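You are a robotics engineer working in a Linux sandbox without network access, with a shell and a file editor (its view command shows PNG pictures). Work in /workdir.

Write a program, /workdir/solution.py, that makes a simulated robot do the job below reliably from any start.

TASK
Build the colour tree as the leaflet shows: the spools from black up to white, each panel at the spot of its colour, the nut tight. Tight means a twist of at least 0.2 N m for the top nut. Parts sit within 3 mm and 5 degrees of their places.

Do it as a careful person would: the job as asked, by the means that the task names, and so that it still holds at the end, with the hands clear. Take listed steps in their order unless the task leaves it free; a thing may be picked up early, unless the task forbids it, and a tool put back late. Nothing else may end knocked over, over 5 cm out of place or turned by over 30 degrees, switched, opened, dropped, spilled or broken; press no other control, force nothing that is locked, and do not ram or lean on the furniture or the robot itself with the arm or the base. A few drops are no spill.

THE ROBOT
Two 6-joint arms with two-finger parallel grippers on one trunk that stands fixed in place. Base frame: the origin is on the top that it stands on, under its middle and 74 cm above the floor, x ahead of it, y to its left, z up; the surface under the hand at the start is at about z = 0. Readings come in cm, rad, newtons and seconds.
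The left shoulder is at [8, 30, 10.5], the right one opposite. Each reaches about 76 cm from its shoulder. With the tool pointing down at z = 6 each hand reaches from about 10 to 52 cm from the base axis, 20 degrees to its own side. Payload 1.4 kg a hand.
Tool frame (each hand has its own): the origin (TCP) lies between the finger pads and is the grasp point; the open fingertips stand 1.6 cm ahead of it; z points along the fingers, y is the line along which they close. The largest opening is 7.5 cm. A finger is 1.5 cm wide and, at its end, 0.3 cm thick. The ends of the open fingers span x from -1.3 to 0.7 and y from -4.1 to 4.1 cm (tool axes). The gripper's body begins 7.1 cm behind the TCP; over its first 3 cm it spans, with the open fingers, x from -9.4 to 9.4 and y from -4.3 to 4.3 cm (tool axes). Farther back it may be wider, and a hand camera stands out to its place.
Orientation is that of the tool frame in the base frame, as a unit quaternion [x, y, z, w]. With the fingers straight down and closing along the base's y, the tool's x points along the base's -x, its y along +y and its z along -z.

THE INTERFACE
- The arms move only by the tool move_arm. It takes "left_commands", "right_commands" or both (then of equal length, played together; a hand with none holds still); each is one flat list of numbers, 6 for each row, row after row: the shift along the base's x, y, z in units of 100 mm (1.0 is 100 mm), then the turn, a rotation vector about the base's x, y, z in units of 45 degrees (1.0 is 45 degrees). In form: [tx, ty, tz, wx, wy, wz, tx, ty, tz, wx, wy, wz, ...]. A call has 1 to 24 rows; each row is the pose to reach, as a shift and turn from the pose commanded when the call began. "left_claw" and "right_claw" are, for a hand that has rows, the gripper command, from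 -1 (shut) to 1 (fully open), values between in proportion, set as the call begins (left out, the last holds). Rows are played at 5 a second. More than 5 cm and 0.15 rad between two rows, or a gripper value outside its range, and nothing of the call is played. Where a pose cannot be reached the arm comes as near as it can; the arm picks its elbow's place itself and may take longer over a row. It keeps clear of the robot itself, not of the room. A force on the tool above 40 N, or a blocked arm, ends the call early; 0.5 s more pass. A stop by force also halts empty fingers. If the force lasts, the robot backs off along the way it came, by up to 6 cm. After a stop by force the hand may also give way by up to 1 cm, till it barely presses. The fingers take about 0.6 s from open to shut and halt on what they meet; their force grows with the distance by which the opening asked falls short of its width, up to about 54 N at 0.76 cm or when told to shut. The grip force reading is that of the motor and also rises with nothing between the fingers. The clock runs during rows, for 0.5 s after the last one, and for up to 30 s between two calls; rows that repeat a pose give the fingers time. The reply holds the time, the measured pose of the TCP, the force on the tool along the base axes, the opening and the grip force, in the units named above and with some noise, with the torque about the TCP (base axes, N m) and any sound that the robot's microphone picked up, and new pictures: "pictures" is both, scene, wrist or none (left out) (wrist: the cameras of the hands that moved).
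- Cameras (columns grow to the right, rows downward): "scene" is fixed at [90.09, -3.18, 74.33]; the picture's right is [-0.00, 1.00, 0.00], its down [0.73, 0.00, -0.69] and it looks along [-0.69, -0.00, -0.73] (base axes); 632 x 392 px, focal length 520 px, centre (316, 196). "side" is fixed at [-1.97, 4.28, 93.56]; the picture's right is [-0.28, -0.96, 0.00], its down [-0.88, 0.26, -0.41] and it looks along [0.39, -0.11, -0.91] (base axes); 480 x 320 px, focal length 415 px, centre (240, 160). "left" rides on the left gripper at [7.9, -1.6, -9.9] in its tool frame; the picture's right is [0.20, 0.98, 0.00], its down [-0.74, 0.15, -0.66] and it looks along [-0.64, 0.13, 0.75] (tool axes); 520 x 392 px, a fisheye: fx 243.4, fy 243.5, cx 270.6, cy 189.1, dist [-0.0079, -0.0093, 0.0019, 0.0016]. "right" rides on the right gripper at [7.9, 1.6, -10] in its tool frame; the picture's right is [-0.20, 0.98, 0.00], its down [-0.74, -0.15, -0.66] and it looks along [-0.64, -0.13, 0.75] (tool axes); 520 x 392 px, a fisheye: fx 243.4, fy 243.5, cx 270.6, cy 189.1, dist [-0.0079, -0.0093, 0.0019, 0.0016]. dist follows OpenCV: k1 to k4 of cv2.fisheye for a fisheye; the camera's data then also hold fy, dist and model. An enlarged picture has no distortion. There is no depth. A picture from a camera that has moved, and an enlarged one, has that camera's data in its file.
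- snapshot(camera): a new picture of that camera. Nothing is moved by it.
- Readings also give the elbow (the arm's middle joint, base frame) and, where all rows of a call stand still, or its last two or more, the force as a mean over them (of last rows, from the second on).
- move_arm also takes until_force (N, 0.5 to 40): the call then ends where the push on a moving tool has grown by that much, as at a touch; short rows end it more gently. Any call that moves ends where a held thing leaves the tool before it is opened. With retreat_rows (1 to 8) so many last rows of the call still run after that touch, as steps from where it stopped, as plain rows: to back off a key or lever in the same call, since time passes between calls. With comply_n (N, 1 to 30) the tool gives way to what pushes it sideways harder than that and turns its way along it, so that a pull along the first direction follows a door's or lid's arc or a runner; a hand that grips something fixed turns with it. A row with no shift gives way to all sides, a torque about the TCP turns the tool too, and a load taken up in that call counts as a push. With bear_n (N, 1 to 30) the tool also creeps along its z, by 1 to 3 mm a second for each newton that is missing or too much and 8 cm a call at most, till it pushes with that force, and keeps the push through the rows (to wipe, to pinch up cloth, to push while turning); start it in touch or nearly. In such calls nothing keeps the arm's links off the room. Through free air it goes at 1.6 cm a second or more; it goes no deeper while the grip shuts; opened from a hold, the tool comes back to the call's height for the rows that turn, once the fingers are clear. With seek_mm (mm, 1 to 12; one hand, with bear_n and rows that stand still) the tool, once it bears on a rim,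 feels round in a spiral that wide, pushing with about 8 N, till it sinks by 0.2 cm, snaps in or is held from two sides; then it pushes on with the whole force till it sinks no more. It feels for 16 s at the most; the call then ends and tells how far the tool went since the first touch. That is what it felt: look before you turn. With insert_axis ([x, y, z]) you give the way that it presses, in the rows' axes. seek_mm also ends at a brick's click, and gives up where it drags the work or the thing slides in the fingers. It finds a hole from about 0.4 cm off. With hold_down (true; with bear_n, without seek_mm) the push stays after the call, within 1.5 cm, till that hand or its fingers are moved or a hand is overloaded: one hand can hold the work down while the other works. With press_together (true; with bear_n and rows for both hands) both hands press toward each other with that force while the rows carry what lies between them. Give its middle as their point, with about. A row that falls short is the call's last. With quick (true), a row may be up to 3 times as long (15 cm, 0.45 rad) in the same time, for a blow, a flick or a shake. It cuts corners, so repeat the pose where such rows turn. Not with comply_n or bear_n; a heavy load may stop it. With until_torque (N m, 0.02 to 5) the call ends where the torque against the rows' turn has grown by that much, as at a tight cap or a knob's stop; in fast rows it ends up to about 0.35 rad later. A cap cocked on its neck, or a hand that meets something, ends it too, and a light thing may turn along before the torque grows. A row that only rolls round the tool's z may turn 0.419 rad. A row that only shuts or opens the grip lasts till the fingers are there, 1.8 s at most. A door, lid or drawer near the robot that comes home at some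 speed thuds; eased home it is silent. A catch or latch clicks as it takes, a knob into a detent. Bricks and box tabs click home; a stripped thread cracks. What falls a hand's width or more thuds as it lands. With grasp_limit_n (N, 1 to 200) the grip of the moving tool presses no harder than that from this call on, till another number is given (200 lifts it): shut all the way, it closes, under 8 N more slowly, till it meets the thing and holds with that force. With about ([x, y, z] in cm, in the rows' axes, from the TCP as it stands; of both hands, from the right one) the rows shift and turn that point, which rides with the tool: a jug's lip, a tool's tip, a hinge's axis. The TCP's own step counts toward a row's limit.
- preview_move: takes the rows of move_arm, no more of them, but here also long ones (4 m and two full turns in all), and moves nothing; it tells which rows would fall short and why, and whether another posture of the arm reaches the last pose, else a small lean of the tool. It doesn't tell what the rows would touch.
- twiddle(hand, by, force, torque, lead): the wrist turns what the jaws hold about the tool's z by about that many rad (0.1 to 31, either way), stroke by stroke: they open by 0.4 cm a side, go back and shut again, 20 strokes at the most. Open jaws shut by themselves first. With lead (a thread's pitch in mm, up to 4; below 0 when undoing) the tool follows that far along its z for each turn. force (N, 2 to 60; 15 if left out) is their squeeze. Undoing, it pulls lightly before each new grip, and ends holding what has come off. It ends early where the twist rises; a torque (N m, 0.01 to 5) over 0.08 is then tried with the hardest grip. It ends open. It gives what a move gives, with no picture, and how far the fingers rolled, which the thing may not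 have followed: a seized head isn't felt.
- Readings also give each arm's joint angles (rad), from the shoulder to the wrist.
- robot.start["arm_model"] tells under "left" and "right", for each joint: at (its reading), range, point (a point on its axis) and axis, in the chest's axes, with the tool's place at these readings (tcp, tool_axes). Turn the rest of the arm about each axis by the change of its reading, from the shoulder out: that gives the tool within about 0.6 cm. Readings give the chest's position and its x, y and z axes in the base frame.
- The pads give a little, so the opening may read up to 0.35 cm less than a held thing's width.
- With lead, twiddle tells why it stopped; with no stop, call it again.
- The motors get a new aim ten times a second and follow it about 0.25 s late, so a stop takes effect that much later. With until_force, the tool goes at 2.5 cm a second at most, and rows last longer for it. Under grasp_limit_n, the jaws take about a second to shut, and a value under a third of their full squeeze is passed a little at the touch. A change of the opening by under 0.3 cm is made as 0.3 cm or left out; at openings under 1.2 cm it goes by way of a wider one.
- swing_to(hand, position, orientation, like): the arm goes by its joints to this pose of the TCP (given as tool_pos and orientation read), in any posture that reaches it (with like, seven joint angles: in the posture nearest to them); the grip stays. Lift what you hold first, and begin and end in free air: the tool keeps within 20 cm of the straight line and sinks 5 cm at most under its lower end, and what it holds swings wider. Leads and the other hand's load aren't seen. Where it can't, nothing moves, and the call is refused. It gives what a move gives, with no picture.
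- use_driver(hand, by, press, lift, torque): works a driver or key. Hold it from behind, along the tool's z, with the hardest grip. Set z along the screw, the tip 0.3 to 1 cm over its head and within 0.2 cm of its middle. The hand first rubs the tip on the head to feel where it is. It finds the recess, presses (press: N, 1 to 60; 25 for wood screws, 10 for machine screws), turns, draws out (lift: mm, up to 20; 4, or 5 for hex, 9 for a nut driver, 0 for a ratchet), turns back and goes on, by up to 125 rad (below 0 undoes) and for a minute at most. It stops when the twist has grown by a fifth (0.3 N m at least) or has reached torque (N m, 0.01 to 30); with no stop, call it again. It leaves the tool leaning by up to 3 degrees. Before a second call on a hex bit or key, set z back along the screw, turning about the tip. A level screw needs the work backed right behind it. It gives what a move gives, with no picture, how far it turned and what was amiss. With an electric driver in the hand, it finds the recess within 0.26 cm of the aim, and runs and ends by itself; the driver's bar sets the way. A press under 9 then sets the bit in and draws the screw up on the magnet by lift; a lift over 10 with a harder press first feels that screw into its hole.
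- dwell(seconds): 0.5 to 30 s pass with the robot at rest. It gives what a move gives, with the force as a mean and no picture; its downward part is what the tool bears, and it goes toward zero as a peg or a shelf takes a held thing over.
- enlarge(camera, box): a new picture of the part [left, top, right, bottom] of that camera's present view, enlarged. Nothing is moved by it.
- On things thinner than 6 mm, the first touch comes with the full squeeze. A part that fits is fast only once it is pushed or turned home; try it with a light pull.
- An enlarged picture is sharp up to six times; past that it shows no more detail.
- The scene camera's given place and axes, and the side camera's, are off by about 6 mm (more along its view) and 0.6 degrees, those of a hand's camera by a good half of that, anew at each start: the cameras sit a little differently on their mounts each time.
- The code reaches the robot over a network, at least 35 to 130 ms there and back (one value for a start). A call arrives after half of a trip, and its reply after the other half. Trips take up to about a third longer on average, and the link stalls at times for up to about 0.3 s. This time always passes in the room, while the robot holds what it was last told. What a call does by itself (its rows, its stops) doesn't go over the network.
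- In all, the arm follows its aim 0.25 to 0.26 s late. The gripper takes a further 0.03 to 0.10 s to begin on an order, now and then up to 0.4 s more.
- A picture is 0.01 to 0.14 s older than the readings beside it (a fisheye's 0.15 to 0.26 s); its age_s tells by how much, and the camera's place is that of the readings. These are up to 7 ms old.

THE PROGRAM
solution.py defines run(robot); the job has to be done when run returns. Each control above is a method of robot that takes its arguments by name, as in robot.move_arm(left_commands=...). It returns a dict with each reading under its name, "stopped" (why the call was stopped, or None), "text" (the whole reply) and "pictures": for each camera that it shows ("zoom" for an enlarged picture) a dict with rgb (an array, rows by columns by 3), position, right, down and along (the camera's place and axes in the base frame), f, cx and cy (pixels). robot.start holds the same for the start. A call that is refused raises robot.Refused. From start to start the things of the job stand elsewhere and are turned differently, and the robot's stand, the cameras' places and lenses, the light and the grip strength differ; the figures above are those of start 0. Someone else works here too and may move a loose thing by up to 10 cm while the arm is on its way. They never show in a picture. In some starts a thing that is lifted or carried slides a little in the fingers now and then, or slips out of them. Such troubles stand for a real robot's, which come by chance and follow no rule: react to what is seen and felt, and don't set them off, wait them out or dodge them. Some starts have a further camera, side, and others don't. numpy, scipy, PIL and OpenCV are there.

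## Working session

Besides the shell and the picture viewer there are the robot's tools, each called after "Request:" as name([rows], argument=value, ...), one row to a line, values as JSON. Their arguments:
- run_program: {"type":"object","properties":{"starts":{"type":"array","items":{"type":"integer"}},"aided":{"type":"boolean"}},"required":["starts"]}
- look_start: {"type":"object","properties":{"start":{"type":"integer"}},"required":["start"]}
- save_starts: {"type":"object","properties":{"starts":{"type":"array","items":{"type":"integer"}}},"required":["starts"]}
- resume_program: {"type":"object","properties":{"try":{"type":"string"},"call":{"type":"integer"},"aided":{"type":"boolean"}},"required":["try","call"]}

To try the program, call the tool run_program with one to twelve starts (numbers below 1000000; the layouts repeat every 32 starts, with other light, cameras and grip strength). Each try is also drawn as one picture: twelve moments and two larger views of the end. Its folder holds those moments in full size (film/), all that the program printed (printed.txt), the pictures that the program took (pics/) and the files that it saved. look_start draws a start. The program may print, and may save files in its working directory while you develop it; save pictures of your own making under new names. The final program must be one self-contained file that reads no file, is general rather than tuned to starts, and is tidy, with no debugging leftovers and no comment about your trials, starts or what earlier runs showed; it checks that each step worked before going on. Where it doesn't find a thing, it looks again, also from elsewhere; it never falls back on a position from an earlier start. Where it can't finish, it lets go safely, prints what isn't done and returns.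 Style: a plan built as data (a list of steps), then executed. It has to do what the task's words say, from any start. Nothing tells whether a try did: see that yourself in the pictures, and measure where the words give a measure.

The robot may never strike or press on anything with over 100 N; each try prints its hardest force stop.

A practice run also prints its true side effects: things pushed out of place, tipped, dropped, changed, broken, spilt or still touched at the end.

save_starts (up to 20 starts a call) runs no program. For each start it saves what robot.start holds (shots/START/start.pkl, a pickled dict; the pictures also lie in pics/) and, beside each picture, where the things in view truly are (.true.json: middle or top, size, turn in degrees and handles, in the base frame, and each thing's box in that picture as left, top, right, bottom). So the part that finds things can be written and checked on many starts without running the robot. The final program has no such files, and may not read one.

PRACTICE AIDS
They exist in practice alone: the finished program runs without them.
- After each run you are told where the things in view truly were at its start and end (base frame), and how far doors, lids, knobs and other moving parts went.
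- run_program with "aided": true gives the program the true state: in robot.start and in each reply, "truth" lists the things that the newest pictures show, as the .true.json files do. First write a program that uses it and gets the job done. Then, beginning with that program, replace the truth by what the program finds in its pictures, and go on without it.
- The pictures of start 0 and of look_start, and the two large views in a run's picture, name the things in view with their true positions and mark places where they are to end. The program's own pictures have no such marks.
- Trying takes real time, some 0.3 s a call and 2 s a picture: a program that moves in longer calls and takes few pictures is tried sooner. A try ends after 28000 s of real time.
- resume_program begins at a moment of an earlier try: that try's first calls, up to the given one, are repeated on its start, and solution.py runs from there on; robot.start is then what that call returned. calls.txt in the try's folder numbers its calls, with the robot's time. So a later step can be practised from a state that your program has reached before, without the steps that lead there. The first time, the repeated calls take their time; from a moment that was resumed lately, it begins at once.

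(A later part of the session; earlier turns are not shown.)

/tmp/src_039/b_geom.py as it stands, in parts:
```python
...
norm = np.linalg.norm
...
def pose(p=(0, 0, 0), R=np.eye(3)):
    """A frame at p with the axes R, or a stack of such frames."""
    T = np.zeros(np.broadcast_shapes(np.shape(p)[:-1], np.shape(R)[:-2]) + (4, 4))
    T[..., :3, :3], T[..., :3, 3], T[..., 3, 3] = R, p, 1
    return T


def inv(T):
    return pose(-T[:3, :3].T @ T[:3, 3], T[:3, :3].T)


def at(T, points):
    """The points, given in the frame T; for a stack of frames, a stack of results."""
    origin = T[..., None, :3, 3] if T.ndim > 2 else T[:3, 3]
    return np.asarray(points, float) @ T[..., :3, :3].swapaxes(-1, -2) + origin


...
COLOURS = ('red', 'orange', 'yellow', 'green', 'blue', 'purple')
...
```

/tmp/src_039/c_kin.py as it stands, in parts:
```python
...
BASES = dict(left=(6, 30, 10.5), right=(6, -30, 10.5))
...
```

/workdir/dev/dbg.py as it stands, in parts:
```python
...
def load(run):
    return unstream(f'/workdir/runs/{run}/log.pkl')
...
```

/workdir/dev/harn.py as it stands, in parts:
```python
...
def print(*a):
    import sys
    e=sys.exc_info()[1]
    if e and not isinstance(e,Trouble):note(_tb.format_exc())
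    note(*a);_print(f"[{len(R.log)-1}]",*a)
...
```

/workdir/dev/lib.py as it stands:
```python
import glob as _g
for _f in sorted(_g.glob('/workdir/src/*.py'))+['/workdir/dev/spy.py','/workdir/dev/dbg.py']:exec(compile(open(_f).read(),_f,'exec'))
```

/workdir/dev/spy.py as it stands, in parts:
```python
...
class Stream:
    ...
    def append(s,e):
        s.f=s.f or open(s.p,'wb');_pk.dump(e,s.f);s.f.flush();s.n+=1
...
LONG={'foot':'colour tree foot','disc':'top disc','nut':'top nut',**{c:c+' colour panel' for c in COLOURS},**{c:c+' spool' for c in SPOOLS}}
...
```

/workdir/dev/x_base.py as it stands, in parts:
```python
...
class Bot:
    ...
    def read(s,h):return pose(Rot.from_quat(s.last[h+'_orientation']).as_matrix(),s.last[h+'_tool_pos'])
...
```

```bash
cd /workdir; export OMP_NUM_THREADS=1 OPENBLAS_NUM_THREADS=1
cat > dev/m53.py <<'E'
# slides of held parts: change of the true centre in the tool frame between calls
exec(open('/workdir/dev/lib.py').read())
for d in sorted(sum((glob.glob(f'/workdir/runs/{a}*') for a in sys.argv[1:]),[])):
    i=-1;last={};o=[];held=0;tp=0
    with open(d+'/log.pkl','rb') as f:
      while 1:
        try:n,k,r=pickle.load(f);i+=1
        except Exception:break
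        if not isinstance(r,dict) or n!='move_arm':continue
        th={t['name']:t for t in r.get('truth') or []}
        for s in BASES:
            T=pose(r[s+'_tool_pos'],Rotation.from_quat(r[s+'_orientation']).as_matrix())
            if r[s+'_gripper_force']>20 and r[s+'_gripper_width']>.3:
                cand=[(norm(np.array(th[l]['centre'])-T[:3,3])/(3 if nm in COLOURS else 1),nm) for nm,l in LONG.items() if l in th and nm!='foot']
                nm=last[s][0] if s in last else min(cand)[1] if cand else None
                if nm and LONG[nm] in th:
                    p=at(inv(T),th[LONG[nm]]['centre'])
                    if s in last and norm(p-last[s][1])>(.75 if nm in COLOURS else .5) and norm(p)<9:o.append(f"{i}:{nm[:3]}{(p-last[s][1]).round(1)}w{r[s+'_gripper_width']-last[s][2]:+.2f}")
                    last[s]=nm,p,r[s+'_gripper_width']
            else:last.pop(s,None)
        if r.get('stopped') and 'left the tool' in r['stopped']:o.append(f'{i}:OUT')
    print(d[-12:],*o)
E
python dev/m53.py 035 037 039 | cut -c1-600
```

```text
/035_start36 232:mid[-0.3 -0.2 -0.8]w+0.00 295:lig[-0.3  0.7 -0.1]w+0.00 356:whi[-0.9  0.3 -0.4]w+0.00 455:yel[-0.4 -1.1  0.3]w+0.00 704:red[-0.8  0.   0.3]w+0.00 833:pur[ 0.7 -0.3  0.8]w+0.00 845:pur[-0.   0.7 -1.2]w+0.00 853:pur[ 0.4 -0.3  0.8]w+0.00 856:pur[-0.8  0.2 -0.4]w+0.00 860:pur[ 0.3 -1.1  0.2]w+0.00 864:pur[-0.9  0.3  0.3]w+0.00 902:pur[-0.2 -0.7  0.9]w+0.00 918:pur[-0.  -0.1 -0.8]w+0.00 948:pur[ 0.5 -0.6  0.8]w+0.00 963:pur[-0.6  0.6 -0.9]w+0.00 970:pur[ 0.1 -0.6  1.3]w+0.00 974:pur[-0.8  0.5 -0.9]w+0.00 985:pur[-0.7  0.7 -0.3]w+0.00 1020:pur[-0.2 -0.8  0.9]w+0.00 1071:pur[ 0.3 -0
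/035_start38 97:bla[-0.5  0.2 -0.3]w+0.00 142:OUT
/035_start41 106:bla[ 0.9 -1.2 -1.2]w+0.00 152:dar[-0.4  1.3  0.8]w-0.02 194:mid[-1.  -1.  -0.3]w+0.00 282:whi[-0.4  0.7 -0.1]w+0.00 334:yel[-0.1  0.8 -0.2]w+0.00 356:yel[ 1.7 -1.3  0.2]w+0.00 472:ora[-1.4  0.9 -0.1]w+0.00 499:ora[ 0.1 -1.5  0.3]w+0.00 524:ora[ 1.5 -0.6 -1. ]w+0.00 525:ora[0.4 0.4 1. ]w+0.00 724:pur[-0.1  1.4  0.4]w+0.00 1070:blu[ 0.4 -1.   0.1]w+0.00 1077:blu[-1.3  0.5 -0.4]w+0.00 1078:blu[-0.1 -0.8  0.2]w+0.00 1081:blu[ 1.6 -0.1 -0.3]w+0.00 1082:blu[-1.4 -0.7  0.9]w+0.00 1085:blu[ 1.   1.6 -0.5]w+0.00 1086:blu[-1.9  0.4  0.2]w+0.00 1092:blu[ 1.8 -0.8  0.1]w+0.00 1126:blu[ 0.
/035_start66 97:bla[-0.7 -0.1 -0.1]w+0.00 308:mid[-0.9 -0.2 -0.5]w+0.00 355:lig[ 0.6 -0.2 -0.1]w+0.00 578:ora[-1.   0.7  0.5]w-0.02 608:ora[ 1.1  0.8 -0.2]w+0.00 632:ora[ 0.9 -0.6 -0.8]w+0.00 736:red[0.8 0.3 0.2]w+0.00 1239:dis[-0.1  1.  -0.4]w+0.00 1277:OUT 1375:nut[-1.2 -0.1 -0.5]w+0.00 1386:nut[ 0.5  0.5 -0.2]w+0.00 1391:OUT
/035_start70 97:bla[-0.5  0.3 -0.3]w+0.00 164:dar[ 0.9  0.6 -0.7]w+0.00 222:mid[ 1.6 -1.  -0. ]w+0.00 267:lig[ 0.8 -0.5 -0.1]w+0.00 324:whi[-0.4 -1.3 -0.1]w+0.00 385:yel[-1.5 -2.2  0.1]w+0.00 412:yel[0.2 0.6 0.6]w+0.00 435:yel[ 0.2  1.1 -0.1]w+0.00 552:ora[-1.4  0.2  1. ]w+0.00 553:ora[0.4 0.7 0.7]w+0.00 679:red[1.6 0.7 0.6]w+0.00 680:red[-0.1  0.7 -0.4]w+0.00 779:pur[-1.5 -0.   0.5]w+0.00 829:pur[-1.3 -1.9  0.2]w+0.00 954:blu[ 0.8  2.3 -1. ]w+0.00 973:blu[-0.8  0.2  1.5]w+0.00 1106:gre[-1.  -1.3  0.3]w+0.00
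/035_start76 97:bla[-0.7  0.2  0.5]w+0.00 231:dar[ 0.7 -0.2 -0.2]w+0.00 284:mid[-0.8  0.6  0.5]w+0.00 341:lig[-0.1  0.4  0.3]w+0.00 447:yel[-2.7 -0.7 -0.1]w+0.00 475:yel[0.8 0.4 0.2]w+0.00 504:yel[2.7 3.  0.2]w+0.00 530:yel[ 0.4 -1.1 -0.3]w+0.00 655:ora[ 0.2 -2.2  0.2]w+0.00 779:red[-0.6  1.9 -0.1]w+0.00 797:red[-0.5  0.6  0.1]w+0.00 884:red[ 0.6 -0.6  0.1]w+0.00 890:red[-0.8  0.3  0.1]w+0.00 893:red[ 0.9  0.1 -0.5]w+0.00 894:red[-0.7 -0.6  0.4]w+0.00 898:red[ 0.3  1.1 -0. ]w+0.00 902:red[ 0.1 -1.6  0. ]w+0.00 906:red[ 1.1  0.3 -0.1]w+0.00 939:red[-0.1  0.9 -0.3]w+0.00 976:red[-0.6  0.7 -0.1]w
/035_start77 94:bla[-0.6 -0.4  0.8]w+0.00 148:dar[ 0.4  1.3 -0. ]w+0.00 195:mid[-0.8 -0.7  1. ]w+0.00 244:lig[ 0.8 -0.4  0.1]w+0.00 289:whi[ 0.6  0.9 -0. ]w+0.00 336:whi[ 0.8 -0.5 -0.5]w+0.00 341:whi[-0.8  0.8  0.8]w+0.00 348:whi[-0.7  0.4 -0.2]w+0.00 352:whi[ 0.8 -0.4 -0.3]w+0.00 353:whi[-0.7 -0.3  0.3]w+0.00 356:whi[ 1.5 -0.2 -0.6]w+0.00 389:whi[-0.9  1.9  0.1]w+0.00 392:whi[-0.  -1.1  0.1]w+0.00 395:whi[ 0.4 -0.8 -0.2]w+0.00 398:whi[ 0.8 -0.2 -0.5]w+0.00 401:whi[-0.2  0.2  0.5]w+0.00 421:whi[-0.8  0.5  0.5]w+0.00 504:yel[-0.9  1.   0.4]w+0.00 505:yel[-0.9 -0.3 -0.1]w+0.00 592:ora[-1.1  2.9 
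037_start100 192:mid[-0.4 -0.3 -0.7]w+0.00 247:lig[-0.3  0.7 -0.1]w+0.00 284:whi[-0.9  0.3 -0.4]w+0.00 330:yel[-0.1  0.4  0.9]w+0.00 352:yel[0.7 1.  0.1]w+0.00 553:red[-0.4  0.3  0.6]w+0.00 686:pur[-0.5 -0.5 -0.9]w+0.00 776:blu[ 0.5  1.4 -0.2]w+0.00 796:blu[ 0.7  0.4 -0.3]w+0.00 933:dis[-0.5 -0.2  0.2]w+0.00 975:nut[-0.1 -0.2 -1. ]w+0.00 1005:nut[-0.2  0.2  0.5]w+0.00 1018:nut[-0.2  0.2  0.5]w+0.00 1041:nut[-0.1  0.1  0.5]w+0.00 1072:nut[-0.   0.   0.5]w-0.07 1133:nut[-0.1  0.1  0.6]w-0.04
037_start102 97:bla[-0.6  0.2 -0.2]w+0.00 151:dar[ 0.2 -0.6 -0.1]w+0.00 196:mid[ 1.7 -0.9 -0. ]w+0.00 236:lig[-0.4 -1.5  0.5]w-0.02 281:whi[-0.5 -1.   0.1]w+0.00 338:yel[-1.  -2.2  0.6]w-0.02 363:yel[0.1 0.5 0.6]w+0.00 386:yel[ 0.2  1.  -0. ]w+0.00 461:ora[-1.4  0.2  1.1]w+0.00 462:ora[1.3 0.6 1.1]w-0.01 548:red[1.  0.5 0.2]w+0.00 549:red[-0.   0.8 -0.4]w+0.00 662:pur[-1.5  0.1  0.5]w+0.00 707:pur[-1.3 -2.   0.1]w+0.00 771:blu[ 0.8  2.2 -1.1]w+0.00 793:blu[-0.7  0.2  1.6]w+0.00 878:gre[ 0.4 -0.   0.9]w+0.01 885:gre[-0.9 -1.5  0.3]w+0.00 1137:dis[-0.4  2.8 -1.2]w+0.00 1138:dis[-0.5 -2.1  1.5]w+
037_start103 140:dar[-0.4 -0.2 -0.3]w-0.09 180:mid[-0.2 -0.3 -0.5]w+0.00 221:lig[-0.6 -0.4 -0.3]w+0.00 332:yel[-0.5  0.4 -0.5]w+0.00 397:ora[-0.7  0.4  0.9]w+0.00 463:ora[ 1.1  0.3 -0.1]w+0.00 467:ora[-1.   0.7 -0. ]w+0.00 552:ora[ 0.7 -0.8 -1.1]w+0.00 636:red[ 0.9 -0.7  0.3]w+0.00 666:red[ 1.5 -0.2 -0.4]w+0.00 689:red[ 0.1 -0.3 -0.8]w+0.00 843:blu[0.1 0.1 0.7]w-0.02 995:gre[ 0.1 -0.4 -1.1]w+0.00 996:gre[ 0.6  0.9 -0.7]w+0.00 1059:dis[ 0.5  0.3 -0.1]w+0.00 1113:nut[-0.8 -0.5 -0.9]w+0.00 1136:nut[0.6 0.  0.9]w-0.11 1150:nut[ 0.3 -0.1  0.9]w-0.09 1154:nut[ 0.5 -0.1  0.9]w+0.00 1158:nut[ 0.4 -0. 
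037_start104 97:bla[ 0.4 -0.2 -0.7]w+0.00 151:dar[ 0.2  0.4 -0.6]w+0.00 194:mid[-1.   0.9 -0. ]w+0.00 239:lig[-0.8  0.5 -0. ]w+0.00 314:whi[ 0.1  0.3 -0.9]w+0.00 361:ora[ 1.   0.4 -0.7]w+0.00 383:ora[-2.3 -0.5  0.3]w+0.00 406:ora[ 1.8  0.3 -0.4]w+0.00 426:ora[ 0.6 -0.3 -0.8]w+0.00 498:red[0.9 1.4 0.4]w+0.00 517:red[-0.7  0.5  0.4]w+0.00 539:red[ 1.   0.3 -0.5]w+0.00 597:pur[-0.9  0.6 -0.1]w+0.00 619:pur[-2.   0.5  0.4]w+0.00 641:pur[ 2.1 -0.8 -0.7]w+0.00 665:pur[-0.7 -0.4  0.3]w+0.00
037_start105 187:bla[ 0.1 -1.5 -0.5]w+0.00 224:dar[-0.5  1.2  0.6]w+0.00 263:mid[-1.1 -1.3 -0.4]w+0.00 355:whi[-0.4  0.7 -0.2]w+0.00 418:yel[-0.2  0.9 -0.2]w+0.00 437:yel[ 1.9 -1.4  0.9]w+0.00 505:ora[ 0.3 -0.  -0.8]w+0.00 544:ora[1.5 1.1 0.2]w+0.00 610:red[0.9 0.1 0.5]w-0.02 676:pur[-0.3  1.3  0.4]w+0.00 817:gre[ 0.  -0.5  0.9]w+0.00 837:gre[ 0.8  0.3 -0.3]w+0.00 913:dis[0.1 0.9 0.2]w+0.00 946:nut[-2.   0.8  0.8]w+0.00 965:nut[ 0.3 -0.9 -0.7]w+0.00 976:nut[ 0.5 -1.  -0.7]w+0.00 980:nut[ 0.5 -1.  -0.7]w+0.00 984:nut[ 0.5 -1.  -0.8]w+0.00 988:nut[ 0.5 -1.  -0.8]w+0.00 995:nut[ 0.5 -0.9 -0.7]w+0
037_start108 96:bla[-0.7  0.3  0.5]w+0.00 201:mid[-0.7  0.8  0.4]w+0.00 354:yel[-2.4 -0.7 -0.2]w+0.00 377:yel[0.7 0.3 0.1]w+0.00 399:yel[2.4 2.3 0.6]w+0.00 421:yel[ 1.4 -1.1 -0. ]w+0.00 601:ora[ 1.1  0.2 -0.2]w+0.00 623:ora[ 0.2 -2.2  0.3]w+0.00 852:red[-0.6  2.  -0.2]w+0.00 870:red[-0.6  0.7  0. ]w+0.00 940:pur[ 0.6  0.7 -0.5]w+0.00 964:pur[0.  1.1 0.7]w+0.00 984:pur[ 1.7 -0.2  0.3]w+0.01 1336:gre[-0.1 -1.6 -0. ]w+0.00 1359:gre[ 0.9 -0.9 -0.2]w+0.00 1488:dis[ 0.4  1.4 -0.5]w-0.05 1532:nut[-1.4  0.2  0.5]w+0.00 1588:nut[ 0.4 -0.6 -0.3]w+0.00 1592:nut[ 0.4 -0.6 -0.2]w-0.02 1596:nut[ 0.3 -0.4 -0
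037_start109 94:bla[-0.7 -0.5  0.7]w+0.00 141:dar[ 0.3  1.4 -0.1]w+0.00 187:mid[-0.8 -0.3  0.9]w+0.00 230:lig[ 0.6 -0.4  0.2]w+0.00 272:whi[ 0.1  0.9 -0.1]w+0.00 342:yel[-0.8  1.   0.3]w+0.00 343:yel[-0.9 -0.3 -0.1]w+0.00 409:ora[-1.2  2.3  0.3]w+0.00 432:ora[-0.1 -0.9  0.7]w+0.00 456:ora[-1.6 -0.2  0.4]w+0.00 516:red[ 0.9 -0.1 -0.1]w+0.00 535:red[ 0.5  0.8 -0.2]w+0.00 557:red[ 1.8 -1.1 -0.7]w+0.00 643:pur[ 0.3  1.6 -0.1]w+0.00 698:blu[-0.   0.8  0.1]w+0.00 764:gre[-1.7 -0.4  0.6]w+0.00 786:gre[0.6 0.3 0.5]w+0.00 870:dis[-0.4 -1.3  1.2]w+0.00 911:nut[-1.1  0.3  1.1]w+0.00 948:nut[ 0.1 -0.4  0.
037_start111 180:mid[-0.2  0.4 -0.3]w+0.00 353:whi[ 0.6  0.4 -0.3]w+0.00 525:ora[ 0.7 -0.1 -0.4]w+0.00
/037_start96 97:bla[-0.5  0.5 -0.1]w-0.04 141:dar[-0.2  0.7 -0.4]w+0.00 229:lig[-0.5  0.4 -0.3]w+0.00 273:whi[-0.2  0.5 -0.4]w+0.00 347:yel[ 0.  -2.  -0.7]w+0.00 447:ora[ 1.4 -1.  -0. ]w+0.00 590:red[-0.9  5.2  2.2]w+0.00 657:pur[ 1.2 -0.1 -1.6]w+0.00 702:pur[ 4.2  1.3 -1.1]w+0.00 703:pur[ 0.6 -1.1 -0.2]w+0.00 776:blu[-3.   1.5  0.1]w+0.00 820:blu[-3.7  3.2 -0.7]w+0.00 821:blu[-0.5 -1.1 -0. ]w+0.00 973:dis[-0.3  0.4 -0.4]w+0.00 1072:nut[-0.2  0.  -0.5]w+0.00 1076:nut[-0.2  0.  -0.5]w+0.00 1089:nut[-0.2 -0.  -0.5]w+0.00 1093:nut[-0.1  0.  -0.5]w-0.06 1114:nut[-0.1 -0.  -0.5]w-0.06 1127:nut[-0.1
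/037_start98 95:bla[-0.8 -0.   0. ]w+0.00 139:dar[ 0.  -0.1 -0.5]w-0.04 185:mid[-0.9 -0.1 -0.4]w+0.00 227:lig[ 0.4 -0.5 -0.1]w+0.00 421:ora[-1.   0.8  0.5]w+0.00 444:ora[-1.1 -0.4  0.6]w+0.00 469:ora[ 0.8 -0.5 -0.8]w+0.00 565:red[-0.6  0.4  0.8]w+0.00 610:red[-0.8 -0.1 -0.4]w+0.00 906:dis[-0.2  1.  -0.3]w+0.00 941:nut[-1.2  0.  -0.3]w+0.00 969:nut[0.4 0.  0.3]w+0.00 982:nut[ 0.4 -0.1  0.3]w+0.00 986:nut[ 0.5 -0.1  0.4]w+0.00 990:nut[ 0.4 -0.1  0.3]w+0.00 994:nut[ 0.4 -0.1  0.4]w+0.00 1003:nut[ 0.5 -0.2  0.4]w+0.00 1007:nut[ 0.4 -0.1  0.3]w+0.00 1011:nut[ 0.4 -0.1  0.3]w+0.00 1015:nut[ 0.4 -0.2
039_start161 94:bla[-0.4 -0.2 -0.3]w-0.02 679:pur[0.  0.9 0.3]w+0.00 1005:dis[-0.4  0.3 -0.1]w+0.00 1038:nut[-0.4 -0.1 -0.3]w+0.00 1059:nut[-0.5 -0.2 -0. ]w+0.00 1071:nut[-0.5 -0.3 -0. ]w+0.00 1075:nut[-0.5 -0.3  0. ]w-0.02 1079:nut[-0.5 -0.4 -0. ]w+0.00 1083:nut[-0.5 -0.3 -0. ]w+0.00 1098:nut[-0.4 -0.3 -0.1]w-0.05 1102:nut[-0.4 -0.3 -0.1]w-0.05 1117:nut[-0.4 -0.3 -0.1]w-0.05 1121:nut[-0.4 -0.4 -0.1]w-0.05 1125:nut[-0.4 -0.3 -0. ]w-0.05 1129:nut[-0.4 -0.3 -0.1]w-0.05 1140:nut[-0.5 -0.3 -0.1]w-0.05 1144:nut[-0.4 -0.3 -0.1]w-0.05 1148:nut[-0.4 -0.3 -0. ]w-0.05 1152:nut[-0.4 -0.4 -0.1]w-0.05 1163
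039_start162 95:bla[-0.8  0.   0. ]w+0.00 138:dar[ 0.  -0.2 -0.6]w+0.00 185:mid[-0.9 -0.1 -0.5]w+0.00 229:lig[ 0.5 -0.3 -0.2]w+0.00 418:ora[-1.   0.6  0.4]w+0.00 445:ora[-1.  -0.4  0.5]w+0.00 469:ora[ 0.8 -0.5 -0.8]w+0.00 574:red[-0.2  0.4  0.6]w+0.00 988:dis[-0.2  1.  -0.3]w+0.00 1020:nut[-1.3 -0.  -0.2]w+0.00 1048:nut[0.4 0.  0.3]w+0.00 1061:nut[ 0.5 -0.2  0.3]w+0.00 1065:nut[ 0.5 -0.1  0.4]w+0.00 1069:nut[ 0.5 -0.   0.3]w+0.00 1073:nut[ 0.4 -0.1  0.3]w+0.00 1082:nut[ 0.4 -0.   0.4]w+0.00 1086:nut[ 0.4 -0.1  0.3]w+0.00 1090:nut[ 0.4 -0.1  0.3]w+0.00 1094:nut[ 0.5 -0.1  0.4]w+0.00 1103:nut[ 0
039_start163 96:bla[-0.2 -0.8 -0.2]w+0.00 142:dar[-0.6  0.5 -0.2]w-0.12 187:mid[ 0.3 -0.6  0.2]w+0.00 233:lig[-0.6 -0.1  0.4]w+0.00 280:whi[-0.6  0.   0.3]w+0.00 336:yel[ 0.3 -0.5  0.7]w+0.00 697:yel[ 0.4  0.4 -0.8]w+0.00 717:yel[-1.  -0.5  0.9]w+0.00 721:yel[ 0.7  0.6 -0.3]w+0.00 727:yel[-0.9 -0.5  0.5]w+0.00 733:yel[ 1.7  0.4 -1.1]w+0.00 778:yel[ 0.5  0.7 -0.2]w+0.00 790:yel[-0.5 -0.4  0.6]w+0.00 861:ora[0.5 1.5 0.2]w+0.00 926:red[ 1.  -0.   0.9]w-0.02 932:red[-0.5 -0.4  0.5]w+0.00 955:red[ 1.  -0.8 -0.4]w+0.00 980:red[ 0.1 -1.2 -0.5]w+0.00 1051:pur[-0.8  1.  -0.7]w+0.00 1074:pur[ 1.5  0.1 -
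039_start165 417:yel[-0.6  0.4  0.1]w+0.00 539:ora[-1.5  0.8 -0.1]w+0.00 919:gre[-0.7  0.5 -0.2]w+0.00 1074:nut[-0.4 -0.1 -0.6]w+0.00
039_start167 98:bla[-0.1 -0.3 -0.4]w+0.00 146:dar[-0.5 -0.2 -0.2]w+0.00 188:mid[-0.1 -0.5 -0.4]w+0.00 235:lig[-0.4 -0.4 -0.4]w-0.05 415:ora[-0.7  0.4  1. ]w+0.00 570:red[ 0.4 -0.7 -0.4]w+0.00 594:red[ 1.5 -0.3 -0.3]w+0.00 617:red[ 0.1 -0.2 -0.8]w+0.00 890:gre[ 1.  -0.6  0.1]w+0.00 891:gre[ 0.2  0.8 -1.6]w-0.02 960:dis[ 0.6  0.1 -0.1]w+0.00 1016:OUT 1128:nut[-0.4 -0.  -1.1]w+0.00 1129:OUT
039_start168 96:bla[ 0.9  0.8 -0.8]w+0.00
039_start170 147:dar[-0.6 -0.1  0.4]w+0.00 239:lig[-0.5 -0.4 -0.7]w+0.00 277:whi[ 0.2  0.4 -0.6]w+0.00 479:ora[-0.4 -0.7 -0.2]w+0.00 480:ora[0.5 0.1 0.6]w+0.00 620:pur[-0.  -0.7  0.5]w+0.00 708:blu[-0.8  0.   0.5]w+0.00 732:blu[1.1 0.3 0.3]w+0.00 754:blu[ 1.  -0.7  0.1]w+0.00 776:blu[ 0.2 -1.2 -0.1]w+0.00 777:blu[ 1.2  1.2 -0.5]w+0.00 888:gre[ 0.8 -0.4 -0.6]w+0.00 964:dis[-0.4  0.3 -0.6]w+0.00 1041:nut[ 0.2  0.3 -0.6]w+0.00 1056:nut[ 0.1  0.3 -0.6]w+0.00 1060:nut[ 0.3  0.3 -0.7]w+0.00 1064:nut[ 0.2  0.3 -0.7]w-0.02 1068:nut[ 0.3  0.3 -0.7]w+0.00 1077:nut[ 0.4  0.2 -0.7]w-0.01 1081:nut[ 0.2  0.
039_start171 97:bla[-0.3  0.4  0. ]w+0.00 190:mid[-0.6  0.  -0. ]w+0.00 611:red[ 1.  -1.4 -0.1]w+0.00 847:blu[-0.7  0.5  0.1]w+0.00 898:blu[ 1.  -0.3 -0.3]w+0.00 1121:nut[-0.9  0.7  0. ]w+0.00 1166:nut[ 0.4 -0.4 -0. ]w+0.00 1170:nut[ 0.4 -0.5 -0.2]w+0.00 1183:nut[ 0.4 -0.4 -0.1]w+0.00 1187:nut[ 0.4 -0.5 -0.1]w+0.00 1191:nut[ 0.4 -0.4 -0.2]w+0.00 1195:nut[ 0.4 -0.4 -0. ]w+0.00 1204:nut[ 0.4 -0.4 -0. ]w+0.00 1208:nut[ 0.4 -0.5 -0.2]w+0.00 1212:nut[ 0.4 -0.5 -0.1]w+0.00 1216:nut[ 0.4 -0.5 -0.1]w+0.00 1225:nut[ 0.4 -0.4 -0.2]w+0.00 1229:nut[ 0.4 -0.5 -0.2]w+0.00 1233:nut[ 0.4 -0.5 -0. ]w+0.00 1237
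039_start174 96:bla[-0.9 -0.8  0.1]w+0.00 152:dar[-1.4 -1.2  0.9]w+0.00 197:mid[-1.5  0.1  0.6]w+0.00 245:lig[-1.   0.3  0.4]w+0.00 382:whi[-1.4 -1.3  0.9]w+0.00 432:yel[ 0.9  0.1 -0.4]w+0.00 505:ora[-1.1  0.6  0. ]w+0.00 586:red[-0.6 -1.   0.4]w+0.00 663:pur[0.8 0.3 0. ]w+0.00 739:blu[ 0.6 -0.5 -0. ]w+0.00 760:blu[ 0.2 -1.8  0.6]w+0.00 827:gre[0.  0.9 0.5]w+0.00 850:gre[-0.8  2.4  0.5]w+0.00 912:dis[0.6 0.9 0.4]w+0.00 953:nut[ 0.5 -0.  -0.4]w+0.00 979:nut[-0.5 -1.2  1. ]w+0.00 995:nut[-0.5 -1.3  0.9]w+0.00 999:nut[-0.4 -1.4  1. ]w+0.00 1003:nut[-0.5 -1.4  0.9]w+0.00 1007:nut[-0.4 -1.3  0.9]w+
039_start175 278:OUT
```

```bash
cd /workdir && ls src && wc -l src/*.py && cat src/a_head.py src/b_geom.py src/c_kin.py
```

```text
a_head.py
b_geom.py
c_kin.py
d_vision.py
e_find.py
f_arm.py
g_grasp.py
h_skills.py
i_survey.py
j_plan.py
    18 src/a_head.py
   263 src/b_geom.py
   144 src/c_kin.py
   351 src/d_vision.py
   205 src/e_find.py
   398 src/f_arm.py
   250 src/g_grasp.py
   462 src/h_skills.py
    98 src/i_survey.py
   155 src/j_plan.py
  2344 total
"""Builds the colour tree: five spools, six panels, the top disc and the nut.

Lengths are in cm and poses are 4x4 matrices in the base frame. The heavy foot is the
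reference: each hand finds its own true pose from pictures of it, and a part is steered
to its place by what the hand's camera sees of both.
"""
import collections
import contextlib
import functools
import itertools

import cv2
import numpy as np
from scipy.ndimage import maximum_filter, minimum_filter1d
from scipy.optimize import linear_sum_assignment
from scipy.spatial import ConvexHull
from scipy.spatial.transform import Rotation


# ---------------------------------------------------------------- geometry

X, Y, Z = np.eye(3)
DEG = np.pi / 180
norm = np.linalg.norm


def rx(a):
    c, s = np.cos(a), np.sin(a)
    return np.array([[1, 0, 0], [0, c, -s], [0, s, c]])


def ry(a):
    c, s = np.cos(a), np.sin(a)
    return np.array([[c, 0, s], [0, 1, 0], [-s, 0, c]])


def rz(a):
    c, s = np.cos(a), np.sin(a)
    return np.array([[c, -s, 0], [s, c, 0], [0, 0, 1]])


def pose(p=(0, 0, 0), R=np.eye(3)):
    """A frame at p with the axes R, or a stack of such frames."""
    T = np.zeros(np.broadcast_shapes(np.shape(p)[:-1], np.shape(R)[:-2]) + (4, 4))
    T[..., :3, :3], T[..., :3, 3], T[..., 3, 3] = R, p, 1
    return T


def inv(T):
    return pose(-T[:3, :3].T @ T[:3, 3], T[:3, :3].T)


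def at(T, points):
    """The points, given in the frame T; for a stack of frames, a stack of results."""
    origin = T[..., None, :3, 3] if T.ndim > 2 else T[:3, 3]
    return np.asarray(points, float) @ T[..., :3, :3].swapaxes(-1, -2) + origin


def unit(v):
    return v / (norm(v, axis=-1, keepdims=True) + 1e-12)


def wrap(a):
    return (a + np.pi) % (2 * np.pi) - np.pi


def heading(v):
    return np.arctan2(v[1], v[0])


def turn(w):
    return cv2.Rodrigues(np.asarray(w, float))[0]


def rotvec(R):
    return Rotation.from_matrix(R).as_rotvec()


def lean(T):
    return np.arccos(np.clip(T[2, 2], -1, 1))


def shifted(T, d):
    return pose(d) @ T


def nudged(T, d):
    """T turned about its own origin by d[:3] and shifted by d[3:]."""
    return pose(T[:3, 3] + d[3:], turn(d[:3]) @ T[:3, :3])


def gap(A, B):
    """The nudge that takes B to A."""
    return np.r_[rotvec(A[:3, :3] @ B[:3, :3].T), A[:3, 3] - B[:3, 3]]


def between(A, B, shift, angle):
    """Evenly spaced poses after A and up to B, no farther apart than given."""
    way = gap(B, A)
    count = int(max(norm(way[3:]) / shift, norm(way[:3]) / angle)) + 1
    return np.array([nudged(A, way * k / count) for k in range(1, count + 1)])


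def swung(T, w, centre):
    R = turn(w)
    return pose(centre - R @ centre, R) @ T


def doubt(T, shift=0.0, tilt=0.0, pivot=None, axes=np.eye(3)):
    """Covariance of a nudge of T: shifts along the axes, and turns about them at pivot."""
    arm = T[:3, 3] - (T[:3, 3] if pivot is None else pivot)
    turns = (axes * tilt).T
    rows = np.r_[np.c_[turns, np.cross(turns, arm)], np.c_[np.zeros((3, 3)), (axes * shift).T]]
    return rows.T @ rows + 1e-10 * np.eye(6)


def carried(cov, A, B):
    """The doubt about B that comes of a doubt about A, if the two move as one."""
    M = np.eye(6)
    M[3:, :3] = np.cross(np.eye(3), B[:3, 3] - A[:3, 3]).T
    return M @ cov @ M.T


BEVELS = unit(np.array([d for d in itertools.product((-1, 0, 1), repeat=3) if 0 < np.abs(d).sum() < 3]))


class Solid:
    """A convex body, given by its corners."""

    def __init__(self, corners, planes=None):
        self.corners = np.array(corners, float)
        if planes is None:
            normals = np.unique(np.r_[ConvexHull(self.corners).equations[:, :3], BEVELS].round(4), axis=0)
            planes = np.c_[normals, -(self.corners @ normals.T).max(0)]
        self.planes = planes
        self.centre = self.corners.mean(0)
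        self.radius = norm(self.corners - self.centre, axis=1).max()

    def moved(self, T):
        return Solid(at(T, self.corners), self.planes @ inv(T))

    def distance(self, points):
        return (self.planes[:, :3] @ points.T + self.planes[:, 3:]).max(0)

    def hides(self, points, eye):
        rate = self.planes[:, :3] @ (eye - points).T
        rate[np.abs(rate) < 1e-9] = 1e-9
        t = -(self.planes[:, :3] @ points.T + self.planes[:, 3:]) / rate
        return np.where(rate < 0, t, 0).max(0).clip(0) < np.where(rate > 0, t, 1).min(0).clip(None, 1)


def box(low, high):
    return Solid(list(itertools.product(*zip(low, high))))


def drum(radius, z0, z1, x=0.0, y=0.0):
    return Solid([(x + radius * np.cos(a), y + radius * np.sin(a), z)
                  for a in np.arange(16) * np.pi / 8 for z in (z0, z1)])


def moved(solids, T):
    return [solid.moved(T) for solid in solids]


def hidden(points, eye, solids, slack=0.12):
    """Which of the points lie behind any of the solids."""
    ends = points + unit(eye - points) * slack
    middle = ends.mean(0)
    spread = norm(ends - middle, axis=1).max()
    out = np.zeros(len(points), bool)
    for solid in solids:
        share = np.clip((solid.centre - eye) @ (middle - eye) / norm(middle - eye) ** 2, 0, 1)
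        between = norm(eye + share * (middle - eye) - solid.centre) < solid.radius + spread
        if between and solid.distance(eye[None])[0] > 1.5:
            out |= solid.hides(ends, eye)
    return out


def clearance(points, radii, solids, enough=4.0):
    """For each set of balls (..., n, 3), its least distance from the solids."""
    flat = points.reshape(-1, 3)
    radii = np.broadcast_to(radii, points.shape[:-1]).ravel()
    least = np.full(len(flat), enough)
    low, high = flat.min(0), flat.max(0)
    for solid in solids:
        reach = solid.radius + enough
        if norm(solid.centre - solid.centre.clip(low, high)) < reach + radii.max():
            d = flat - solid.centre
            near = np.flatnonzero(np.einsum('ij,ij->i', d, d) < (reach + radii) ** 2)
            least[near] = np.minimum(least[near], solid.distance(flat[near]) - radii[near])
    return least.reshape(points.shape[:-1]).min(-1)


# ---------------------------------------------------------------- the parts

COLOURS = ('red', 'orange', 'yellow', 'green', 'blue', 'purple')
# Each colour's hue, how far that may vary, and the least strength that it has on a panel.
TINT = dict(red=(6, 13, 0.38), orange=(22, 12, 0.53), yellow=(43, 14, 0.48),
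            green=(122, 40, 0.24), blue=(218, 30, 0.3), purple=(285, 42, 0.16))
CELLS = dict(red=(3, 5, 5, 3, 2), orange=(3, 3, 5, 5, 3), yellow=(3, 3, 3, 4, 5),
             green=(3, 4, 5, 4, 2), blue=(4, 5, 4, 3, 2), purple=(5, 4, 3, 3, 2))
CELL_W, CELL_H, TAB_W, TAB_H, THICK = 1.5, 2.4, 3.5, 1.5, 0.5
# Each cell of a panel has a pale border this wide.
BORDER = 0.1
SPOOLS = ('black', 'dark grey', 'middle grey', 'light grey', 'white')
RADIUS = dict(zip(SPOOLS, (1.9, 1.775, 1.65, 1.525, 1.4)), disc=2.8, nut=1.4)
HEIGHT = dict(dict.fromkeys(SPOOLS, 2.4), disc=0.8, nut=1.7)
# The outline (radius, height) of each turned part, from the mouth of its bore below to that above.
PROFILE = {name: [(0.57, 0), (r - 0.1, 0), (r, 0.1), (r, h - 0.1), (r - 0.1, h), (0.57, h)]
           for name, r, h in zip(RADIUS, RADIUS.values(), HEIGHT.values())}
COLLAR_R, COLLAR_H = 0.8, 0.6
PROFILE['nut'] = [(0.48, 0), (COLLAR_R, 0), (COLLAR_R, COLLAR_H), (1.33, COLLAR_H), (1.4, 0.67), (1.4, 1.63),
                  (1.33, 1.7), (0.48, 1.7)]
FOOT_R, FOOT_H, SPOT_AT, SPOT_R = 8.0, 2.6, 6.83, 0.8
SLOT_AT, SLOT_L, SLOT_W, SLOT_FLOOR = 3.91, 3.6, 0.56, 1.08
ROD_R, ROD_TOP = 0.4, 16.3
SEAT = dict(zip(HEIGHT, itertools.accumulate(HEIGHT.values(), initial=FOOT_H)))


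def panel_boxes(colour):
    """A panel as boxes (low, high). Origin: middle of the tab's end; x outward, z up."""
    x0, y = -TAB_W / 2, THICK / 2
    boxes = [((x0, -y, 0), (-x0, y, TAB_H))]
    row = 0
    for cells, run in itertools.groupby(CELLS[colour]):
        top = row + len(list(run))
        boxes.append(((x0, -y, TAB_H + row * CELL_H), (x0 + cells * CELL_W, y, TAB_H + top * CELL_H)))
        row = top
    return np.array(boxes)


def panel_outline(colour):
    """The corners (x, z) of a panel, anticlockwise."""
    corners = [(-TAB_W / 2, 0)]
    for low, high in panel_boxes(colour):
        corners += [(high[0], low[2]), (high[0], high[2])]
    return np.array(corners + [(-TAB_W / 2, corners[-1][1]), (-TAB_W / 2, TAB_H)])


def slot_pose(foot, colour):
    R = rz(COLOURS.index(colour) * np.pi / 3)
    return foot @ pose(R @ [SLOT_AT, 0, SLOT_FLOOR], R)


SHAPE = {name: [drum(RADIUS[name], 0, HEIGHT[name])] for name in RADIUS}
SHAPE.update({colour: [box(*b) for b in panel_boxes(colour)] for colour in COLOURS})
SHAPE['nut'] = [drum(COLLAR_R, 0, COLLAR_H), drum(RADIUS['nut'], COLLAR_H, HEIGHT['nut'])]
SHAPE['foot'] = [drum(FOOT_R, 0, FOOT_H), drum(ROD_R, FOOT_H, ROD_TOP)]
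STAND_FLOOR = 0.6
STAND = [box((-4, -3.1, -STAND_FLOOR), (5.5, 3.1, 1.6))]


def corners(name, T):
    return at(T, np.concatenate([solid.corners for solid in SHAPE[name]]))


def middle_of(name):
    return np.array([2, 0, 7.0]) if name in COLOURS else (HEIGHT[name] + COLLAR_H * (name == 'nut')) / 2 * Z


def standing(T):
    return lean(T) < 20 * DEG


def straightened(T):
    """A standing part's pose once the fingers have set it upright."""
    return pose(at(T, 0.8 * Z) - 0.8 * Z, rz(heading(T[:3, 0]))) if standing(T) else T


def grounded(name, R):
    """The pose of a part with the axes R that touches the table, with its middle over the origin."""
    T = pose(-R @ middle_of(name), R)
    return shifted(T, -corners(name, T)[:, 2].min() * Z)


def resting_doubt(name, T, shift):
    if name in COLOURS and standing(T):
        return doubt(T, [shift, shift, 0.1], np.radians([3, 1, 7]), axes=T[:3, :3])
    if name in COLOURS:
        return doubt(T, [shift, shift, 0.3], np.radians([4, 4, 4]), at(T, middle_of(name)))
    return doubt(T, [shift, shift, 0.03], np.radians([0.1, 0.1, 8 if abs(T[2, 2]) < 0.5 else 0.1]), at(T, middle_of(name)))


# ---------------------------------------------------------------- the robot's shape and reach

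BASES = dict(left=(6, 30, 10.5), right=(6, -30, 10.5))
UPPER_ARM, FOREARM, FOREARM_BEND, WRIST_LINK = 26.4, 25.225, 0.2402, 7.4
WRIST = np.array([-4.4, 0, -16.63])
LINKS = ((0, 0, 0), (2, 0, 0), (0, 0, UPPER_ARM), ry(-FOREARM_BEND) @ Z * FOREARM, (0, 0, WRIST_LINK), (0, 0, 0))
AXES = (2, 1, 1, 1, 0, 2)
LOW = np.array([-2.58, -1.535, 0.035, -1.535, -1.535, -2.059])
HIGH = np.array([2.58, 2.059, 3.054, 1.535, 1.535, 2.059])
LEVERS = np.array([40, 45, 38, 28, 22, 14])
FULL_OPENING, FINGERTIP = 7.5, 1.6
# Cuts through a finger in the tool frame: z, least x, greatest x, thickness.
FINGER = np.array([(-6.5, -10, 0.8, 4), (-5.3, -9, 0.8, 3.2), (-4, -6, 0.8, 2.2), (-2, -4, 0.8, 1.2),
                   (0, -2.2, 0.75, 0.6), (FINGERTIP, -0.8, 0.7, 0.3)])


def chain(base, q):
    """The frames of the six links and of the tool, for one posture or a stack of them."""
    q = np.asarray(q, float)
    frames = [base]
    for joint, (axis, link) in enumerate(zip(AXES, LINKS)):
        a, b = (axis + 1) % 3, (axis + 2) % 3
        T = np.tile(pose(link), q.shape[:-1] + (1, 1))
        T[..., a, a] = T[..., b, b] = np.cos(q[..., joint])
        T[..., b, a] = np.sin(q[..., joint])
        T[..., a, b] = -T[..., b, a]
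        frames.append(frames[-1] @ T)
    return frames[1:] + [frames[-1] @ pose(-WRIST)]


def posture(base, T):
    """The joint angles for a tool pose, or a stack of them; too far a pose gets a straight elbow."""
    T = inv(base) @ T
    R, w = T[..., :3, :3], T[..., :3, :3] @ WRIST + T[..., :3, 3]
    yaw = np.arctan2(w[..., 1], w[..., 0])
    c, s = np.cos(yaw)[..., None], np.sin(yaw)[..., None]
    ahead, beside = c * R[..., 0, :] + s * R[..., 1, :], c * R[..., 1, :] - s * R[..., 0, :]
    pitch = np.arctan2(ahead[..., 2], R[..., 2, 2])
    r = np.hypot(w[..., 0], w[..., 1]) - LINKS[1][0] - WRIST_LINK * np.sin(pitch)
    z = w[..., 2] - WRIST_LINK * np.cos(pitch)
    elbow = np.arccos(np.clip((r * r + z * z - UPPER_ARM ** 2 - FOREARM ** 2) / (2 * UPPER_ARM * FOREARM), -1, 1))
    shoulder = np.arctan2(r, z) - np.arctan2(FOREARM * np.sin(elbow), UPPER_ARM + FOREARM * np.cos(elbow))
    elbow = elbow + FOREARM_BEND
    return np.stack([yaw, shoulder, elbow, wrap(pitch - shoulder - elbow),
                     -np.arcsin(beside[..., 2].clip(-1, 1)), np.arctan2(beside[..., 0], beside[..., 1])], -1)


def beads(a, b, radius):
    """Balls (x, y, z, radius) that fill the rod from a to b."""
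    n = int(norm(np.subtract(b, a)) / (1.3 * radius)) + 2
    return np.c_[np.linspace(a, b, n), np.full(n, radius)]


@functools.lru_cache
def hand_balls(opening, camera_y):
    balls = [beads((-4.4, 0, -11), (-4.4, 0, -18), 3.2), beads((0, 0, -12), (6.5, camera_y, -11.5), 1.1),
             [(8.3, camera_y, -10.5, 2.0)]]
    balls += [beads((x, -4.2, -7.3), (x, 4.2, -7.3), 1.7) for x in (-8.2, -5.6, -3, -0.6)]
    for z in (1.3, 0.7, 0, -0.8, -1.6, -2.5, -3.6, -5.1):
        x0, x1, thick = (np.interp(z, FINGER[:, 0], FINGER[:, k]) for k in (1, 2, 3))
        r = max(0.3, thick / 2)
        for y in np.array([-0.5, 0.5]) * (opening + thick):
            balls.append(beads((x0 + r, y, z), (x1 - r, y, z), r))
    return np.concatenate(balls)


@functools.lru_cache
def hand_solids(opening, camera_y):
    solids = [Solid([(x, side * (opening / 2 + y), z) for z, x0, x1, thick in cuts
                     for x in (x0, x1) for y in (0, thick)])
              for side in (-1, 1) for cuts in (FINGER[:3], FINGER[2:])]
    return solids + [box((-9.5, -5.5, -8.6), (0.8, 5.5, -6)), drum(3, -20, -8.6, x=-4.4),
                     box((-1.5, -1.6, -13.2), (6, 1.6, -10.8))]


@functools.lru_cache
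def load_balls(name):
    if name in COLOURS:
        r = THICK / 2
        return np.concatenate([beads((x, 0, low[2] + r), (x, 0, high[2] - r), 0.6) * [1, 1, 1, r / 0.6]
                               for low, high in panel_boxes(name) for x in np.linspace(low[0] + r, high[0] - r, 7)])
    rim = [(RADIUS[name] - 0.5) * rz(a) @ X for a in np.arange(12) * np.pi / 6] + [0 * X]
    return np.concatenate([beads(p + 0.4 * Z, p + (HEIGHT[name] - 0.4) * Z, 0.55) for p in rim])


CAMERA_BOX = box((-1.7, -1.7, -3), (1.7, 1.7, -0.2))
# The links as rods: frame, one end, other end, radius.
RODS = ((1, (0, 0, 13), (0, 0, UPPER_ARM), 4.5), (2, (-4, 0, 3), LINKS[3], 4.2), (3, (0, 0, 0), (-4, 0, 2), 3.8),
        (3, (-7.3, 0, WRIST_LINK), (0, 0, WRIST_LINK), 3.6))
LINK_BALLS = [(frame, beads(a, b, r)) for frame, a, b, r in RODS]
LINK_SOLIDS = [(frame, Solid([np.add(end, r * d) for end in (a, b) for d in BEVELS])) for frame, a, b, r in RODS]
TABLE = box((-60, -120, -10), (120, 120, 0))
# The space that the arms stay out of while they do not know what stands on the table: all but that at their feet.
UNKNOWN = [box((24, -90, 0), (70, 90, 16)), *(box((0, y, 0), (24, y1, 16)) for y, y1 in ((-90, -48), (-12, 12), (48, 90))),
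           box((0, -90, 0), (24, 90, 5))]
# The mast and the arms' feet.
FIXTURES = [drum(4.8, 0, 7), drum(2.6, 7, 90), *(drum(5, 0, z + 3, x, y) for x, y, z in BASES.values())]
# About where the robot's controller, going by its readings, does not let an arm go.
KEEP_OUT = [drum(9, 0, 14, -3), *(drum(8.5, 0, 14, 3.6, y) for _, y, _ in BASES.values())]


def leaflet_zone(left, right):
    """The space beyond the work in which the leaflet leans back."""
    return Solid([(x, y, z) for x, z in ((50, 0), (57, 28), (90, 28), (90, 0)) for y in (left, right)])


def plan_path(start, goal, free, low, high, rounds=400):
    """Postures from start to goal whose straight links are all free, or None."""
    rng = np.random.default_rng(1)

    def link(a, b):
        n = int(np.abs((b - a) * LEVERS).sum() / 1.5) + 2
        return all(free(np.linspace(a, b, k)[1:]).all() for k in (min(n, 6), n))

    def branch(tree, index):
        return [] if index is None else branch(tree, tree[index][1]) + [tree[index][0]]

    def nearest(tree, q):
        return int(np.argmin([norm((node - q) * LEVERS) for node, _ in tree]))

    if link(start, goal):
        return [start, goal]
    trees = [(start, None)], [(goal, None)]
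    for round_ in range(rounds):
        own, other = trees if round_ % 2 else trees[::-1]
        raised = own[0][0] - np.array([0, 1, rng.uniform(-1, 1), 0, 0, 0]) * rng.uniform(0.1, 0.7)
        wish = np.clip(raised if round_ < 30 else rng.uniform(low, high), low, high)
        i = 0 if round_ < 30 else nearest(own, wish)
        way = wish - own[i][0]
        new = own[i][0] + way * min(1, rng.uniform(5, 40) / norm(way * LEVERS + 1e-9))
        if link(own[i][0], new):
            own.append((new, i))
            j = nearest(other, new)
            if link(new, other[j][0]):
                path = branch(own, len(own) - 1) + branch(other, j)[::-1]
                path = path if own is trees[0] else path[::-1]
                short = [0]
                while short[-1] < len(path) - 1:
                    i = short[-1]
                    short.append(next((k for k in range(len(path) - 1, i + 1, -1) if link(path[i], path[k])), i + 1))
                return [path[k] for k in short]
    return None
```

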